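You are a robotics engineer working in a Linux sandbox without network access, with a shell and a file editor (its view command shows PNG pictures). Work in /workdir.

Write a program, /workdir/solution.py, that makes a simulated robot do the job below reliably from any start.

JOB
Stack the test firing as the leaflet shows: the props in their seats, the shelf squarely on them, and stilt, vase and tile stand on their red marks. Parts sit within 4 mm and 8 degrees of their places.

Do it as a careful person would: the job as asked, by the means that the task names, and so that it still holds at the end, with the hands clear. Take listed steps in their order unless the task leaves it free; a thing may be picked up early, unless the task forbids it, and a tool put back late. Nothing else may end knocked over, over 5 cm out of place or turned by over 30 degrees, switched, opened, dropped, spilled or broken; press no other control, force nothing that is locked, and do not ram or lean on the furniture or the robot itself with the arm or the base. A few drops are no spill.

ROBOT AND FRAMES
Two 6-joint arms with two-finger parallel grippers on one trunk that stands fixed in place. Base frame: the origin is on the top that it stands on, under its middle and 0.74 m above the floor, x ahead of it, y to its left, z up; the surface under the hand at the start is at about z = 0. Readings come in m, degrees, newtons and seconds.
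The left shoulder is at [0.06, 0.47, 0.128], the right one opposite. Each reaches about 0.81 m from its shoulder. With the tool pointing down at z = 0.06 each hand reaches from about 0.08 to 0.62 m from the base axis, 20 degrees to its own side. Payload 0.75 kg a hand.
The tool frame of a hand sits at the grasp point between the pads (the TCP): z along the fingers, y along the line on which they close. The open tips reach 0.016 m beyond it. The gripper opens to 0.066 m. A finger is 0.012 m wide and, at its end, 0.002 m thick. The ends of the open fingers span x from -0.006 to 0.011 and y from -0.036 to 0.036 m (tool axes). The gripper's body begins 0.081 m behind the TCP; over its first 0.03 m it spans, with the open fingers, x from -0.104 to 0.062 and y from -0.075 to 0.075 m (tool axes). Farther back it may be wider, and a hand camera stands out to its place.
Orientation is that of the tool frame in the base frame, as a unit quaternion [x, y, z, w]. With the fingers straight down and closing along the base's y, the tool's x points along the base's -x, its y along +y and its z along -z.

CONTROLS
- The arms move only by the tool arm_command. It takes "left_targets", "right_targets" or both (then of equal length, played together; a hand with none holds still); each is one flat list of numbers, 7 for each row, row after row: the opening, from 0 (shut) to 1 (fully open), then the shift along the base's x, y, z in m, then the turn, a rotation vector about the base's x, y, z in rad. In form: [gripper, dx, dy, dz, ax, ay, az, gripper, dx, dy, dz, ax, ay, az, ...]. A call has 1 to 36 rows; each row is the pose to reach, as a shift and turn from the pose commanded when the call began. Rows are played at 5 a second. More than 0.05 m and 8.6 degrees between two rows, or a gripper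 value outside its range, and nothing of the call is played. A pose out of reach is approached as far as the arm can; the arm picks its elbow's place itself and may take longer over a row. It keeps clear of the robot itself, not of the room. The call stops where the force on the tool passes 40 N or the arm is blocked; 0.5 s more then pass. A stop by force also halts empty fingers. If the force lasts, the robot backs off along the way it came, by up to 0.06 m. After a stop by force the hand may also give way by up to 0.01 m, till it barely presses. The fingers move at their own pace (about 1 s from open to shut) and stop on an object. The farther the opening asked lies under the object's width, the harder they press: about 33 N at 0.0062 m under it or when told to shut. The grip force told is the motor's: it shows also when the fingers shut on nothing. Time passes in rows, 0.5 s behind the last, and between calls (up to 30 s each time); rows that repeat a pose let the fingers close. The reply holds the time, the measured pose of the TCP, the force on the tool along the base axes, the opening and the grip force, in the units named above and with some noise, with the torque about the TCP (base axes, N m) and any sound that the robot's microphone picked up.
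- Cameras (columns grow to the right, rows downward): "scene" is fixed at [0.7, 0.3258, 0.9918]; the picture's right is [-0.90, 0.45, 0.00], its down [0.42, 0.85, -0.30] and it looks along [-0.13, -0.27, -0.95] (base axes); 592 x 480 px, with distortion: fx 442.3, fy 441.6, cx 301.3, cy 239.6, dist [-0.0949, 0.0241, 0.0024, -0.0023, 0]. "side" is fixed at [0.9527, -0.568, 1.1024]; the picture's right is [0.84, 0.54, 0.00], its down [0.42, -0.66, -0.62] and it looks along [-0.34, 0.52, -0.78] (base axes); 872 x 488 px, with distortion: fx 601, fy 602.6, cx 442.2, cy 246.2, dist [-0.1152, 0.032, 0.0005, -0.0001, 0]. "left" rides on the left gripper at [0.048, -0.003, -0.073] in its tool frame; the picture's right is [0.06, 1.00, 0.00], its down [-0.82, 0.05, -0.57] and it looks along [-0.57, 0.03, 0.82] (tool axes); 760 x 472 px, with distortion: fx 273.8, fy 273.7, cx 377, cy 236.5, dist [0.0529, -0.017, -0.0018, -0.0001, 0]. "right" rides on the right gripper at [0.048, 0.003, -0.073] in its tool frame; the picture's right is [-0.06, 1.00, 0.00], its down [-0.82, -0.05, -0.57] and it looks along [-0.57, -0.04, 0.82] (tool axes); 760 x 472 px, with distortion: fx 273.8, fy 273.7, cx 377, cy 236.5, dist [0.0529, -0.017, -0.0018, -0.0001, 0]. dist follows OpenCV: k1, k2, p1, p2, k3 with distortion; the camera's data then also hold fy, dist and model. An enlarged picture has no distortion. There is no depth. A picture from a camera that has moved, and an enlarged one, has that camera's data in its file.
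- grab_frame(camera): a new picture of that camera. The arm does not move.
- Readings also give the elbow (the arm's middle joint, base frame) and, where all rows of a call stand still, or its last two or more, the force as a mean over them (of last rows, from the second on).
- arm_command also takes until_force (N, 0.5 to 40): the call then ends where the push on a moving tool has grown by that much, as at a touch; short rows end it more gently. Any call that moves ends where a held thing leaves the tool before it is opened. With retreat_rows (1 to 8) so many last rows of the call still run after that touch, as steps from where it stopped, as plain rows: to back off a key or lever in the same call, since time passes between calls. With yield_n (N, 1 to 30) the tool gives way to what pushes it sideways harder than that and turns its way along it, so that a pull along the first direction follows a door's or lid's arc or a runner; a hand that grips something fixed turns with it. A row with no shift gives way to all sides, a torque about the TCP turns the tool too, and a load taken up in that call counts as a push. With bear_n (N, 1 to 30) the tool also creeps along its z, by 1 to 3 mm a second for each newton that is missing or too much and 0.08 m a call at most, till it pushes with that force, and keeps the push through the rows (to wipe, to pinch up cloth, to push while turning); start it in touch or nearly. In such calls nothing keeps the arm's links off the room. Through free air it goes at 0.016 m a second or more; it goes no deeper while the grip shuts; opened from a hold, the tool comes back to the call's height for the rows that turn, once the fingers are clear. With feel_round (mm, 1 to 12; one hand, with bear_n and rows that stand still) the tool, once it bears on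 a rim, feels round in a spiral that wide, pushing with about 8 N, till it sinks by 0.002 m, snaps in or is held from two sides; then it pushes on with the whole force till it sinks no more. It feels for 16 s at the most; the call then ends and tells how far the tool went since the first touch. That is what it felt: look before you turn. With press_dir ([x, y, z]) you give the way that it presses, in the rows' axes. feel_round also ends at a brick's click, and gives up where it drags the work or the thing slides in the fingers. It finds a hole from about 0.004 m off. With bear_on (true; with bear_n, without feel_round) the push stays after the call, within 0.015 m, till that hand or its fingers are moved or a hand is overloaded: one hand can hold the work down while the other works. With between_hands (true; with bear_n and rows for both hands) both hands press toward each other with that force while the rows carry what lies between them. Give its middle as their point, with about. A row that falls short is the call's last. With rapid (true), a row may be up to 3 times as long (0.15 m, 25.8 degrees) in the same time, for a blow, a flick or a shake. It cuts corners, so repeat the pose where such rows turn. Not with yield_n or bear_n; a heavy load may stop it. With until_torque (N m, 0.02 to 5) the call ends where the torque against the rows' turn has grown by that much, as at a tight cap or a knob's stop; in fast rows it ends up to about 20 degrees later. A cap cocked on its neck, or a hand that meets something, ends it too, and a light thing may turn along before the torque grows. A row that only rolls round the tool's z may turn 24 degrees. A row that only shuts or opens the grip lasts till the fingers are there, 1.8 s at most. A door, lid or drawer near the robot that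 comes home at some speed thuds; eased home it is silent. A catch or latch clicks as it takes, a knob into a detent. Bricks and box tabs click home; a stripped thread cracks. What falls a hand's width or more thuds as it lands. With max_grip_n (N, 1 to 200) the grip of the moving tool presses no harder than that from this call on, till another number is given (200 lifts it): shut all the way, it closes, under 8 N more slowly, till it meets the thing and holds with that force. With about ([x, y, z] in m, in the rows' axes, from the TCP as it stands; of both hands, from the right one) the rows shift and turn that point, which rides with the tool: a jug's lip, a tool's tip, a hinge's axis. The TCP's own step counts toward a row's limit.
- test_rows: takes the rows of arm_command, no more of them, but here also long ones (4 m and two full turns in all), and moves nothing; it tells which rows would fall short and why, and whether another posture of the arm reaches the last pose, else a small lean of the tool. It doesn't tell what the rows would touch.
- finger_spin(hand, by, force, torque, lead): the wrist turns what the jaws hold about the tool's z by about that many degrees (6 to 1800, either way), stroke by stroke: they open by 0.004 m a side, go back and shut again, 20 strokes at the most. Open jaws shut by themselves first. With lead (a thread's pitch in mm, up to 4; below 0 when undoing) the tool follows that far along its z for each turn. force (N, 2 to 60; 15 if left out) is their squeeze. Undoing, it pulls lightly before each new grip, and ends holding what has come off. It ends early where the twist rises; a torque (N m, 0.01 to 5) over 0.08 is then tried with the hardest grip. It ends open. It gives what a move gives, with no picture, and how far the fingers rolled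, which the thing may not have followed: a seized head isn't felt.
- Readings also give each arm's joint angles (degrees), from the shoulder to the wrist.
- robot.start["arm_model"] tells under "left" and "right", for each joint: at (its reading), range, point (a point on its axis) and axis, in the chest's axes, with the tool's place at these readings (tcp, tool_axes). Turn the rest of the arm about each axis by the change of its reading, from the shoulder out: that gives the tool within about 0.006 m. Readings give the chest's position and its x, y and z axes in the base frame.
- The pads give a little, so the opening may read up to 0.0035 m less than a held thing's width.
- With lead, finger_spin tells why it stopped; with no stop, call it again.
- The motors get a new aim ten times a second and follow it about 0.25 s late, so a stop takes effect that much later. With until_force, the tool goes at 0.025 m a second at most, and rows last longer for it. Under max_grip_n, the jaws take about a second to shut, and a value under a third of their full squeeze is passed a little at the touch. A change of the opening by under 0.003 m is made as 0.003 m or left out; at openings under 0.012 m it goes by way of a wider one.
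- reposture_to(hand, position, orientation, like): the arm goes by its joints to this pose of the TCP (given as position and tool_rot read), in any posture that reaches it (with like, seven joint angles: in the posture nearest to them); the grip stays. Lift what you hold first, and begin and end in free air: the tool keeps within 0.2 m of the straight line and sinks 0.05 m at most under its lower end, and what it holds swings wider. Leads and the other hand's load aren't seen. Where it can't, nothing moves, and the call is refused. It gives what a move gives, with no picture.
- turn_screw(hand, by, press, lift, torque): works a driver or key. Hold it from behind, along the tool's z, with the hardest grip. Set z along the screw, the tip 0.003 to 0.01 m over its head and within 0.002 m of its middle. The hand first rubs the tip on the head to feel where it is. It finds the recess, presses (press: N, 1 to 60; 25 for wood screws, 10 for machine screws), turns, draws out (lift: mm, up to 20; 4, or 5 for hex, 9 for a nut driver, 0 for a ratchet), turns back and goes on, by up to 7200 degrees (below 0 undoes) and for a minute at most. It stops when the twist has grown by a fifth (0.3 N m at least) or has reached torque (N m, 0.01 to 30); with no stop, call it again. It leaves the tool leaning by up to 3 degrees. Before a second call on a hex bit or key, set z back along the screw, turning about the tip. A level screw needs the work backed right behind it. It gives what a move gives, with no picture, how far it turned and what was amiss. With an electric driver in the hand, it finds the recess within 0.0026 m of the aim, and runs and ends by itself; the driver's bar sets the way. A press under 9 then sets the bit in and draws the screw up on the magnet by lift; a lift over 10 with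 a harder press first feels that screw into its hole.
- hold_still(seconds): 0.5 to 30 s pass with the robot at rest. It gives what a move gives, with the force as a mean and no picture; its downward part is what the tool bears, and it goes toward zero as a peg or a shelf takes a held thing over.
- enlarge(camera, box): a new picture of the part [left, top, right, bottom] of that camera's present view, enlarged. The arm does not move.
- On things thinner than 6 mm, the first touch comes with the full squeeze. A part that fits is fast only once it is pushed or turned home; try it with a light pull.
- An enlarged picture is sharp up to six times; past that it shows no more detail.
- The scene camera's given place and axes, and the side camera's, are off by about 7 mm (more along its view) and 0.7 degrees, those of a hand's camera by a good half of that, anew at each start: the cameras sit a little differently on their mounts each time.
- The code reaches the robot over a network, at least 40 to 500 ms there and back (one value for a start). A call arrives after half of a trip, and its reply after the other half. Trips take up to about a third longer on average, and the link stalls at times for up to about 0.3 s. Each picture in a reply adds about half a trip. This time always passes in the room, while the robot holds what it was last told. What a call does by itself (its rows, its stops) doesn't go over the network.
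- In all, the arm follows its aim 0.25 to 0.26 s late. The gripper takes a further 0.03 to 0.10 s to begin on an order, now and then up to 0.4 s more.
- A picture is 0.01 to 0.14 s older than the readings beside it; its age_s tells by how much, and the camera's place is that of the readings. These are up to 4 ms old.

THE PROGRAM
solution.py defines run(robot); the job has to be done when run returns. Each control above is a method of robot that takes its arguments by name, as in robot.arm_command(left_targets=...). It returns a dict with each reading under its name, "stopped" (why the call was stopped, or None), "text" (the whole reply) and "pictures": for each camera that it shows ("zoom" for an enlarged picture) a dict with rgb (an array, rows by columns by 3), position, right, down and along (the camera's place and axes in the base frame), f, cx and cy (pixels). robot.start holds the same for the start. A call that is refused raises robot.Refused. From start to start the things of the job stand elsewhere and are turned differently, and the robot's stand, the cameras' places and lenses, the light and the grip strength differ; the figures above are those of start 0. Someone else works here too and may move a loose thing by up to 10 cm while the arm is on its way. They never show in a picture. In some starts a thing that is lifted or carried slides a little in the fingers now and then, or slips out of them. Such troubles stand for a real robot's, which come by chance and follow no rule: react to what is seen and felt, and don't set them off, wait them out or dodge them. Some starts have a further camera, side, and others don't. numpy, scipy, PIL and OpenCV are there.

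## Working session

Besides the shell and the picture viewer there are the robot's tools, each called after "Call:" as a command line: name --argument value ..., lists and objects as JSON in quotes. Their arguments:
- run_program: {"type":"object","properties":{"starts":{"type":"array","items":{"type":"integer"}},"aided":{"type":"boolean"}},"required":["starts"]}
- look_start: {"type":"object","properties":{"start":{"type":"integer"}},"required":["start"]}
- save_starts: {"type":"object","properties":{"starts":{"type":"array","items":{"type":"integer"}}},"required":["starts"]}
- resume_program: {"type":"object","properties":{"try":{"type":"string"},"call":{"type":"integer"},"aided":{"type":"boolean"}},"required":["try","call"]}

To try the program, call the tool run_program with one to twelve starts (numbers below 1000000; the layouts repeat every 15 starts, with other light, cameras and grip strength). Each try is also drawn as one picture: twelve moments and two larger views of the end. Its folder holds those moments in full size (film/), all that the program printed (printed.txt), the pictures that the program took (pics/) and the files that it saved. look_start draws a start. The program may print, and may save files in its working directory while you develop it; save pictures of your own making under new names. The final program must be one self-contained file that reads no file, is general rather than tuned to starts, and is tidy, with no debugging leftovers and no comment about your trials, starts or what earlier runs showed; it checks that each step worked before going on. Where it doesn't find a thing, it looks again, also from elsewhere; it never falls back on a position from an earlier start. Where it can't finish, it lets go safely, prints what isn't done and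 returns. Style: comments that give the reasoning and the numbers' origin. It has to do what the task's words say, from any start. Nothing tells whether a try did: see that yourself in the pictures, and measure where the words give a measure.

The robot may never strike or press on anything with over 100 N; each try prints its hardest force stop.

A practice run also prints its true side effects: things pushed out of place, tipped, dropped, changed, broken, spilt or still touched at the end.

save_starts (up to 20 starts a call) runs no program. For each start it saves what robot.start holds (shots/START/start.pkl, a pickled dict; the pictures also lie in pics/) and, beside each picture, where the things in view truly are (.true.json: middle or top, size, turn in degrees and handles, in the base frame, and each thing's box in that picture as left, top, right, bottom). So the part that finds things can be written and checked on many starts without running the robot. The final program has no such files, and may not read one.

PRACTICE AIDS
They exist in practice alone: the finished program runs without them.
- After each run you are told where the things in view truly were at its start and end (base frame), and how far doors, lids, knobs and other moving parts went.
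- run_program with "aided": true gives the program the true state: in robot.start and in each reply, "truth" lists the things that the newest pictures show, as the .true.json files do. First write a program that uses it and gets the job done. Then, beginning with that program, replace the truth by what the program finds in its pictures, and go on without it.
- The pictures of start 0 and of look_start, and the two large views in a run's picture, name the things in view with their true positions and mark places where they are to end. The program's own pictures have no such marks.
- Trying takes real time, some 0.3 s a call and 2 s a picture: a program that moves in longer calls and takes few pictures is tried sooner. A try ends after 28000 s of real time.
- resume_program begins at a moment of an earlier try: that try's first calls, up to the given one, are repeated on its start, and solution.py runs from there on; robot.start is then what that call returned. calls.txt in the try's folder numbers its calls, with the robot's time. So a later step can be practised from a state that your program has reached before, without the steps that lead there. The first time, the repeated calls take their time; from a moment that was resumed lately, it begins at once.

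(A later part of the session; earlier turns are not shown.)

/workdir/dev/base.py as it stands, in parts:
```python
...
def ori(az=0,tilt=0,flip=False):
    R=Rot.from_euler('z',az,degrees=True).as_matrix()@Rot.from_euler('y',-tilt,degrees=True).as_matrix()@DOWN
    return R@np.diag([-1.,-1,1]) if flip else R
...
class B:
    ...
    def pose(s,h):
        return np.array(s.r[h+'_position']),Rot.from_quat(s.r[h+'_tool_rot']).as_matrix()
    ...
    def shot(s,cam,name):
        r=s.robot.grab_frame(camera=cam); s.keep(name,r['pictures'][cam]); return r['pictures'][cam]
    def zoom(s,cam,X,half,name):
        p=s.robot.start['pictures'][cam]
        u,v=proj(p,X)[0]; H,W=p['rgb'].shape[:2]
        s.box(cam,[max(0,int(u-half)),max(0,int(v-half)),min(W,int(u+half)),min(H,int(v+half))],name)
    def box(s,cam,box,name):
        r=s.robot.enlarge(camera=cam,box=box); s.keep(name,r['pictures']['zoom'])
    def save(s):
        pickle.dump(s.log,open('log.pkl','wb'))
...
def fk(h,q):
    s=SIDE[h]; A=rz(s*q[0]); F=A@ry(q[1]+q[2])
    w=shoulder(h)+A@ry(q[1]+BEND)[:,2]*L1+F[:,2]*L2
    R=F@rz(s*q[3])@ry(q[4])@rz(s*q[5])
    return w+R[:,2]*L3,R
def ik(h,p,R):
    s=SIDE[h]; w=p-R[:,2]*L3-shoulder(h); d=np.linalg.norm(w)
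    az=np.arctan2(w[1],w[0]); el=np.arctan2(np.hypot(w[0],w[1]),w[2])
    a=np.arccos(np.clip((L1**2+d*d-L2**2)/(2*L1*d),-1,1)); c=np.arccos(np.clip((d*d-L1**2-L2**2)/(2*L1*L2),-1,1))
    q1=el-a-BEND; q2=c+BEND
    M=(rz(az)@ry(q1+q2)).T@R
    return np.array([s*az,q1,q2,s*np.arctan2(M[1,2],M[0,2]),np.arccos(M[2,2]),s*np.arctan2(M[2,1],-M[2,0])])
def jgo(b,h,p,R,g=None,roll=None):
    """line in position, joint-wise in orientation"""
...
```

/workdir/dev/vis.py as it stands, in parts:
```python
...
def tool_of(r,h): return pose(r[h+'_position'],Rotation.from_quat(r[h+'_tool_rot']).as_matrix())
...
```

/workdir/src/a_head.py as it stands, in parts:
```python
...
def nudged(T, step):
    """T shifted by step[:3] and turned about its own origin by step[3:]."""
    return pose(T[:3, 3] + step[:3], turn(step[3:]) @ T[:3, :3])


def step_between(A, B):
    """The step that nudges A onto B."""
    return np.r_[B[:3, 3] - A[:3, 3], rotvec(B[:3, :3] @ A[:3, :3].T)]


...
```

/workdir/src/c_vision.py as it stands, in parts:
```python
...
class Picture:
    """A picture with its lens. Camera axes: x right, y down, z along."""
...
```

View /workdir/start0/pics/000_side.png

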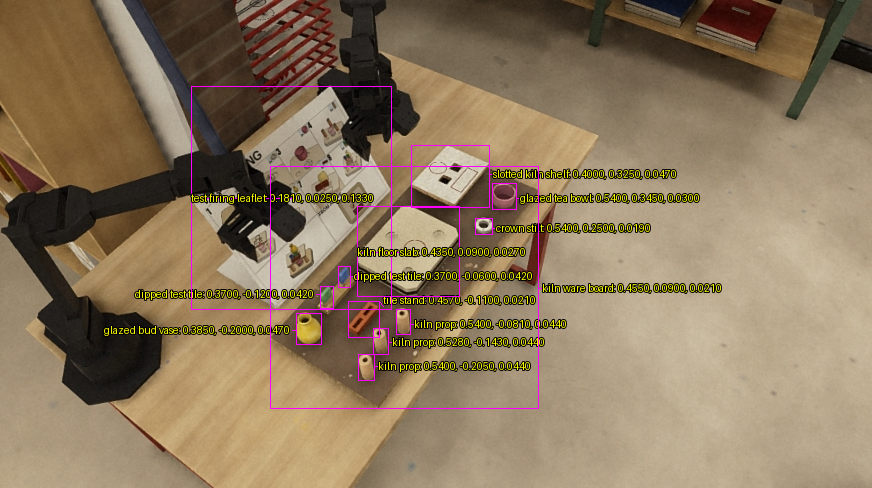

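View /workdir/v/leaf.png

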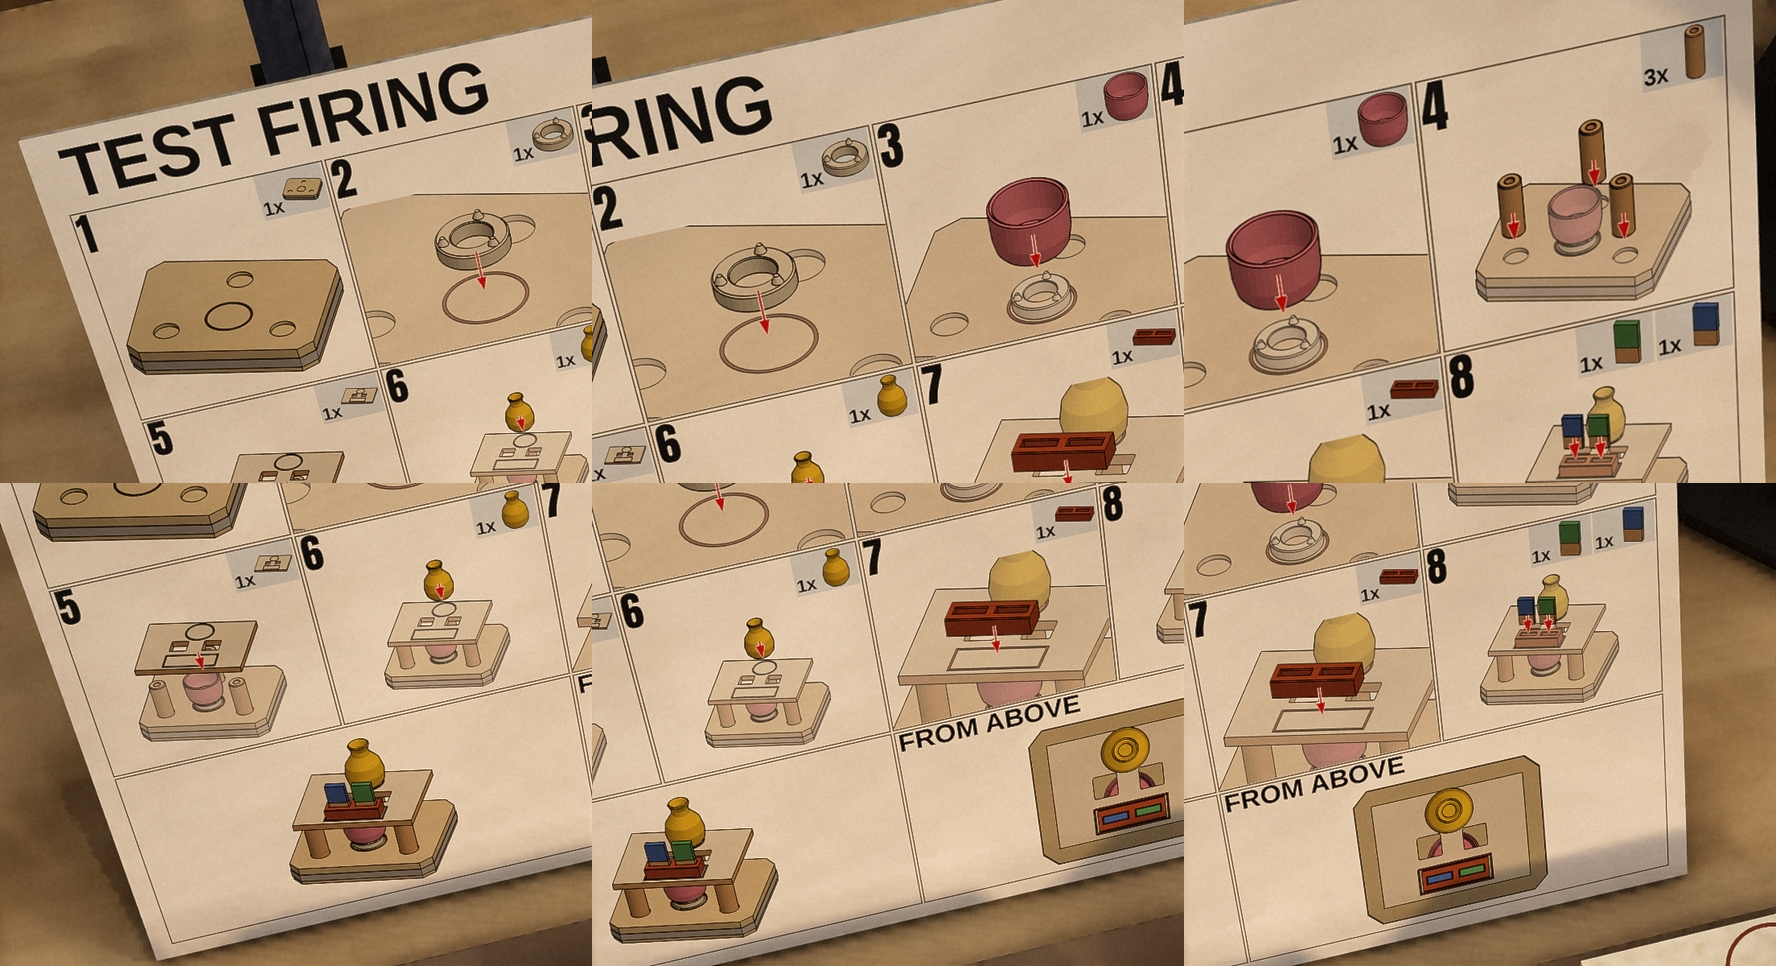

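View /workdir/v/a7.png

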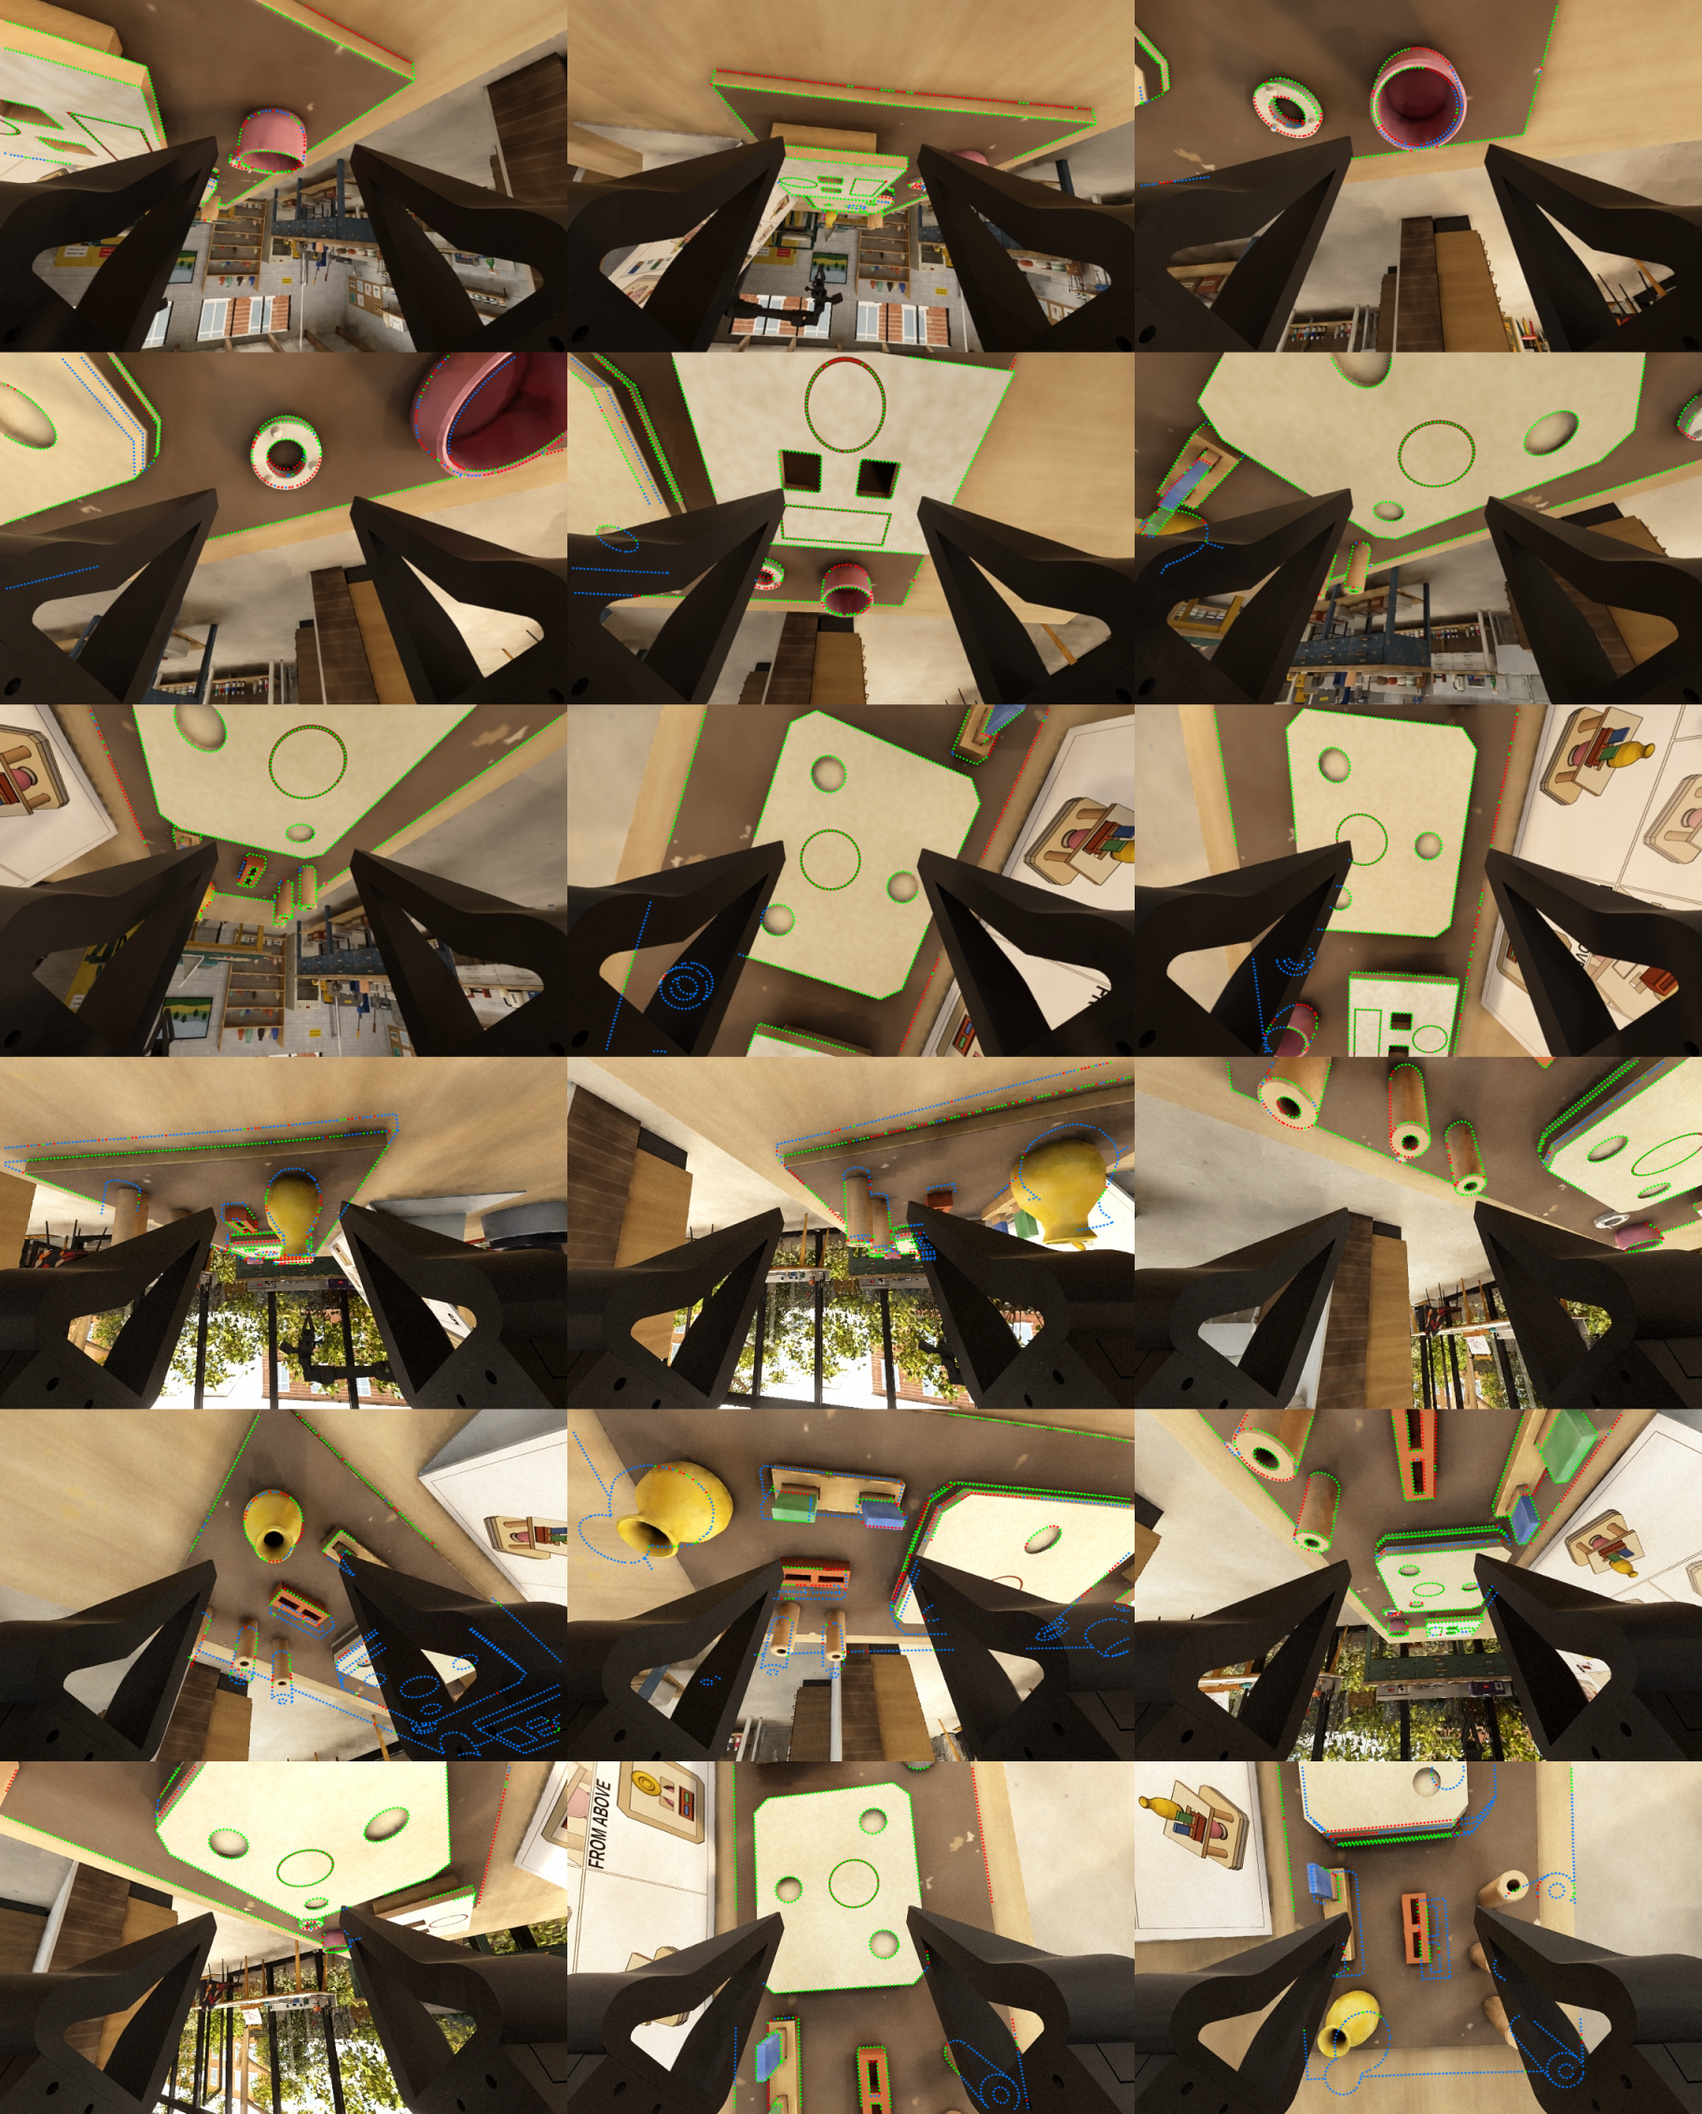

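```bash
cd /workdir/dev && cat > t2.py <<'EOF'
exec(open('vis.py').read())
import base
from scipy.optimize import least_squares
cams=pickle.load(open('cams.pkl','rb'))
bad={(7,'right_vase'),(7,'right_tiles'),(7,'right_standf'),(4,'left_bowlside'),(7,'right_vaseside'),(7,'right_propside')}
data={}
for st in (7,4,6):
  L={e['name']:e for e in pickle.load(open(f'../runs/010_start{st}/log.pkl','rb'))}
  for (s,n),cam in cams.items():
    h=n.split('_')[0]
    if s!=st or (s,n) in bad or h not in('left','right'): continue
    T=tool_of(L[n]['r'],h); told=Picture(L[n]['pic']).told
    data.setdefault((st,h),[]).append((n,T,inv(T)@told,cam))
pickle.dump(data,open('handdata.pkl','wb'))
def FK(h,q): return pose(*base.fk(h,q))
for (st,h),rows in data.items():
    def res(x,full=False):
        out=[]
        for n,T,M,cam in rows:
            q=base.ik(h,T[:3,3],T[:3,:3]); 
            Tt=FK(h,q+x[:6]); Mx=nudged(M,x[6:12])
            d=step_between(Tt,cam@inv(Mx)); out.append(np.r_[d[:3]/MM,d[3:]/DEG*3])
        if full: return np.array(out)/[1,1,1,3,3,3]
        return np.r_[np.ravel(out),x[:6]/(3*DEG),x[6:9]/(3*MM),x[9:]/(0.5*DEG)]
    r=least_squares(res,np.zeros(12),x_scale=1e-2)
    print(st,h,'dq',r.x[:6]/DEG,'mount',r.x[6:9]/MM,r.x[9:]/DEG)
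    R0=res(np.zeros(12),True); R=res(r.x,True)
    for (n,T,*_),a,b in zip(rows,R0,R): print('  ',n.ljust(16),a,b)
EOF
python t2.py
```

```text
7 left dq [ 0.2244  0.5693 -1.0697 -1.4474  1.5346  3.3358] mount [ 1.3193 -2.7233  1.4224] [-0.2511  0.1331 -0.0269]
   left_bowlside    [-3.4313 -2.9543 -3.3675  0.3927  2.7097  1.1288] [ 0.6224 -1.4176 -0.1773  0.3422  0.1565  0.2786]
   left_shelfside   [-2.5781 -1.4166 -2.4451  0.6422  3.3433  0.9148] [ 1.8659 -2.6756 -0.4492  0.1231  0.5048 -0.025 ]
   left_bowl        [-1.8659 -1.3732 -0.6963  1.5727  0.56    2.5946] [-0.612  -1.9501  0.9038  0.2921 -0.2302 -0.1679]
   left_stilt       [-1.6689  0.2312 -1.1121  1.1621  0.212   2.4186] [-0.1548 -0.54    0.8313 -0.2533 -0.3952 -0.3349]
   left_shelf       [ 0.2945  0.4071 -0.7607  1.7455  0.7669  2.4308] [ 0.0814 -0.0493 -0.7666 -0.0996  0.2334 -0.1913]
   left_slab        [-0.6614  1.8708 -2.6469  1.1712  0.3602  2.6133] [-0.0058  1.6689 -0.3958  0.1138 -0.0239 -0.0827]
   left_slab2       [-1.8525  2.8599 -4.2058  1.3181  1.7287  1.7833] [ 1.0194  2.545  -0.5307  0.0903  0.29   -0.0242]
   left_slabf       [ 3.1243 -0.3845 -1.929   1.0619  1.8867  1.5951] [0.6531 0.2963 0.3851 0.1931 0.1397 0.0125]
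   left_slabf2      [ 5.038   0.6318 -1.0431  1.5481  1.6452  2.2886] [1.9122 0.3218 0.8955 0.0588 0.4733 0.0292]
7 right dq [-1.0995 -0.9909  1.2761  3.0935 -0.3703 -0.9992] mount [10.2459  3.0001 -6.0304] [ 0.3139 -0.3814 -0.0818]
   right_props      [-12.9787  -8.3089   3.1787   2.2542   0.6524  -0.7892] [ 0.1183  0.2075 -0.3513  0.095  -0.2519  0.0132]
   right_stand      [ -2.6088 -14.3791   6.641    2.8651   1.0526  -0.9868] [ 0.9868 -0.4967 -0.1557 -0.0385  0.2102  0.0582]
   right_slab       [ -8.82   -13.3598   2.3474   1.7604   1.2951  -1.121 ] [-1.2575  0.1079 -0.1486  0.0196 -0.0942 -0.0884]
   right_slabf      [ 6.142  -1.8658 19.3539  1.8668  1.7526 -0.5275] [ 0.1684 -0.4882  0.5817  0.0372  0.149   0.1966]
4 left dq [ 0.9311 -0.3401  0.8419 -2.124  -1.1409  1.9558] mount [ 5.0028 -0.0747 -4.1314] [ 0.1452  0.1142 -0.0749]
   left_shelfside   [-5.6557  6.8049 -3.8514  1.9021  1.3292  0.0417] [-0.2298  1.2197  2.1648 -0.3545 -0.3933  0.0983]
   left_bowl        [-6.9398  0.2293  3.1934  1.3773 -1.1434  0.6051] [-0.8223  0.5445  1.2324  0.0724 -0.2113  0.1897]
   left_stilt       [-6.6467  1.1312  2.4997  0.939  -1.4937  0.3807] [-0.421   0.9069  0.3922 -0.1674 -0.359  -0.0131]
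   left_shelf       [-5.1688  0.41    2.6636  0.9781 -1.078   0.3671] [ 0.2142 -0.1419  0.5825 -0.3503  0.1841  0.113 ]
   left_slab        [-7.4884  0.7614 -0.4198  0.8797 -1.4766  0.4814] [-0.4262 -0.9221 -1.9745  0.5498 -0.2069  0.2498]
   left_slab2       [-5.1025  4.5209 -2.5151  1.4913 -0.6556  0.5309] [-0.1834 -0.9137 -0.4798  0.3877 -0.02    0.0117]
   left_slabf       [-2.5847 -3.27    2.2728  0.9711 -1.5989  0.8965] [-0.3032 -0.0678 -1.0037  0.0473 -0.629   0.2278]
   left_slabf2      [-1.7748 -4.4937  1.8568  0.9507 -1.6026  1.1546] [-0.4306 -0.6413 -0.7477 -0.0547 -0.2762  0.138 ]
4 right dq [ 0.633   0.6265 -1.0066 -2.3852  1.0728  0.6125] mount [-1.9114  5.4642  1.1804] [-0.2605  0.2392 -0.1175]
   right_vaseside   [-8.7331  2.2055 -2.2832 -1.8602  0.867   2.6584] [-0.1243 -0.1458  0.3128 -0.2433  0.2529  0.1042]
   right_propside   [-9.3336  4.3773 -2.8766 -2.2416  0.5925  1.8697] [-1.1675 -0.149   1.3604 -0.3298 -0.129  -0.3474]
   right_props      [-0.8936  6.3319 -2.1417 -1.9788 -0.6538  0.8054] [-0.1171  0.262  -0.3247  0.108  -0.2931  0.1479]
   right_vase       [ 0.1835  3.4632 -0.5394 -2.194  -0.4451  0.8119] [-0.3495 -0.0836  0.3992 -0.0179  0.1835  0.1551]
   right_tiles      [ 4.0825  5.493  -0.7372 -1.6932 -1.0561  0.6515] [ 0.6437 -0.1498 -0.4066 -0.0425  0.1543  0.1631]
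   right_stand      [-5.2992  1.8481 -4.3969 -2.4294 -0.0385  1.2188] [ 0.8278  0.7438 -0.4109  0.0177  0.2933  0.076 ]
   right_slab       [-3.5887  6.3002 -2.4802 -1.8911 -1.0221  0.8134] [ 0.5985 -0.0058 -0.1235 -0.0176 -0.1104 -0.0108]
   right_slabf      [ 4.7615  0.5022 -6.8712 -1.8654 -0.674   0.9278] [ 1.2396  0.4135  0.215  -0.0919  0.4303 -0.027 ]
   right_standf     [ 4.5123 -0.3677 -5.3712 -2.1887 -0.8467  0.9892] [-0.7719  0.8025  0.139  -0.2441 -0.125  -0.0288]
6 left dq [-0.2383 -0.8819  1.6947  1.1714 -1.8862 -2.1714] mount [-3.1601  0.218   1.6678] [ 0.009  -0.6051  0.0507]
   left_bowlside    [-0.5384 -1.0351  2.1561 -0.0173 -2.6062  0.3167] [-1.1201  0.5564  0.7574  0.2118 -0.5669 -0.0134]
   left_shelfside   [-0.7325 -2.8379  0.2151 -0.7576 -1.9745 -0.3261] [-0.1139  1.7513 -0.0815 -0.1431  0.149  -0.4774]
   left_bowl        [ 2.2278 -0.7721 -1.68   -0.9877 -1.6917 -1.3844] [ 0.0548  1.2993 -0.7235  0.1031 -0.233   0.2043]
   left_stilt       [ 1.6445 -1.8038 -1.5818 -1.4728 -1.7349 -1.3593] [-0.5778  0.6658 -1.0661 -0.1361 -0.4778  0.2305]
   left_shelf       [ 2.2453 -0.2337 -4.1255 -1.6485 -0.9085 -1.3785] [ 1.3604  0.7882 -0.5067 -0.2706  0.2962  0.1356]
   left_slab        [ 0.7037 -3.2386 -0.066  -1.3898 -1.0604 -1.3331] [-0.5447 -1.0437 -0.3466 -0.0237 -0.133   0.2137]
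   left_slab2       [-0.3286 -3.7506  2.532  -1.6077 -1.2328 -0.8025] [-1.2389 -1.7411  0.7552 -0.1049  0.2155 -0.2529]
   left_slabf       [-1.7879  3.6795 -2.5558 -0.5615 -1.2418 -0.6514] [-0.7703 -0.5697 -0.2011 -0.2065 -0.1228 -0.0778]
   left_slabf2      [-1.2828  3.6708 -2.2894 -1.0884 -0.6974 -1.0263] [-0.3649  0.6644  0.1775 -0.2698  0.1571  0.0796]
6 right dq [-1.2134  1.9412 -3.4236  0.0905  5.7322 -4.0893] mount [ 0.2316 -2.084   4.6144] [-0.0927 -0.1101 -0.0748]
   right_vaseside   [4.6682 4.1248 2.8017 2.1061 0.8458 5.2613] [-0.6154 -0.2163 -2.3077 -0.6379  0.9103 -0.0801]
   right_propside   [ 3.1258  3.6495 -0.3188  1.1253  0.4995  5.051 ] [ 0.4435  3.5292 -0.6817 -0.3829  0.5054 -0.6006]
   right_props      [  5.7233 -10.3039  -8.8456  -3.2107   2.3072   3.3533] [ 0.1758  2.569   0.2415  0.3841 -0.2215  0.7166]
   right_vase       [  4.5946 -12.8176  -1.0978  -2.2937   3.5412   3.5555] [ 1.1534 -2.156  -0.1535  0.0837  0.1459  0.6153]
   right_tiles      [  7.4741 -15.7259  -4.2024  -3.8623   2.5698   3.0517] [ 1.1692 -2.6497  0.2127  0.0923  0.2066  0.8943]
   right_stand      [ 4.6566 -6.5175 -5.144  -1.3577  2.2481  4.8914] [1.7404 0.4776 0.2105 0.1264 0.4489 0.1182]
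   right_slab       [  9.6131 -11.1192 -10.0676  -4.2047   0.8777   3.0438] [-0.9885 -1.3029  1.8412  0.2802  0.0783  0.5675]
   right_slabf      [ 1.8716 -5.8507 -5.339  -2.1034  1.1918  5.3375] [ 2.534  -0.1827  2.3714 -0.2637  1.1991  0.2113]
   right_standf     [ 0.6179 -4.3998 -4.2861 -1.791   2.3408  5.3284] [ 1.7102  1.0837  0.288  -0.384   1.1461  0.336 ]
```

```bash
cd /workdir && df -h . | tail -1 && cat > dev/e5.py <<'EOF'
def run(robot):
    b=B(robot); import builtins
    tr=robot.start['truth']
    dy=[t for t in tr if 'slab' in t['name']][0]['centre'][1]-0.09
    lf=[t for t in tr if 'leaflet' in t['name']][0]['centre']
    D=np.array([0,dy,0])
    globals()['print']=lambda *a,**k:None
    jgo(b,'right',[0.33,-0.48,0.20],ori(0)); jgo(b,'left',[0.33,0.52,0.20],ori(0))
    b.shot('scene','scene')
    if 'side' in robot.start['pictures']:
        b.shot('side','side'); b.zoom('side',np.array(lf),130,'side_leaf')
    try: b.zoom('scene',np.array(lf)+[0.03,0.1,-0.04],75,'scene_leaf')
    except Exception as e: pass
    for nm,X in dict(r=[0.455,-0.14,0.04],l=[0.455,0.32,0.04],m=[0.435,0.09,0.04]).items():
        b.zoom('scene',X+D,80,'scene_'+nm)
    for g in (1,0.5,0.1):
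        if g<1:
            b.r=robot.arm_command(left_targets=[g,0,0,0,0,0,0]*4,right_targets=[g,0,0,0,0,0,0]*4)
        for h in ('left','right'):
            b.shot(h,f'{h}_{g}'); b.box(h,[230,130,530,316],f'{h}_{g}_z')
    b.save()
EOF
cat dev/base.py dev/e5.py > solution.py
```

```text
/dev/vda        252G  1.9G   80G   3% /
```

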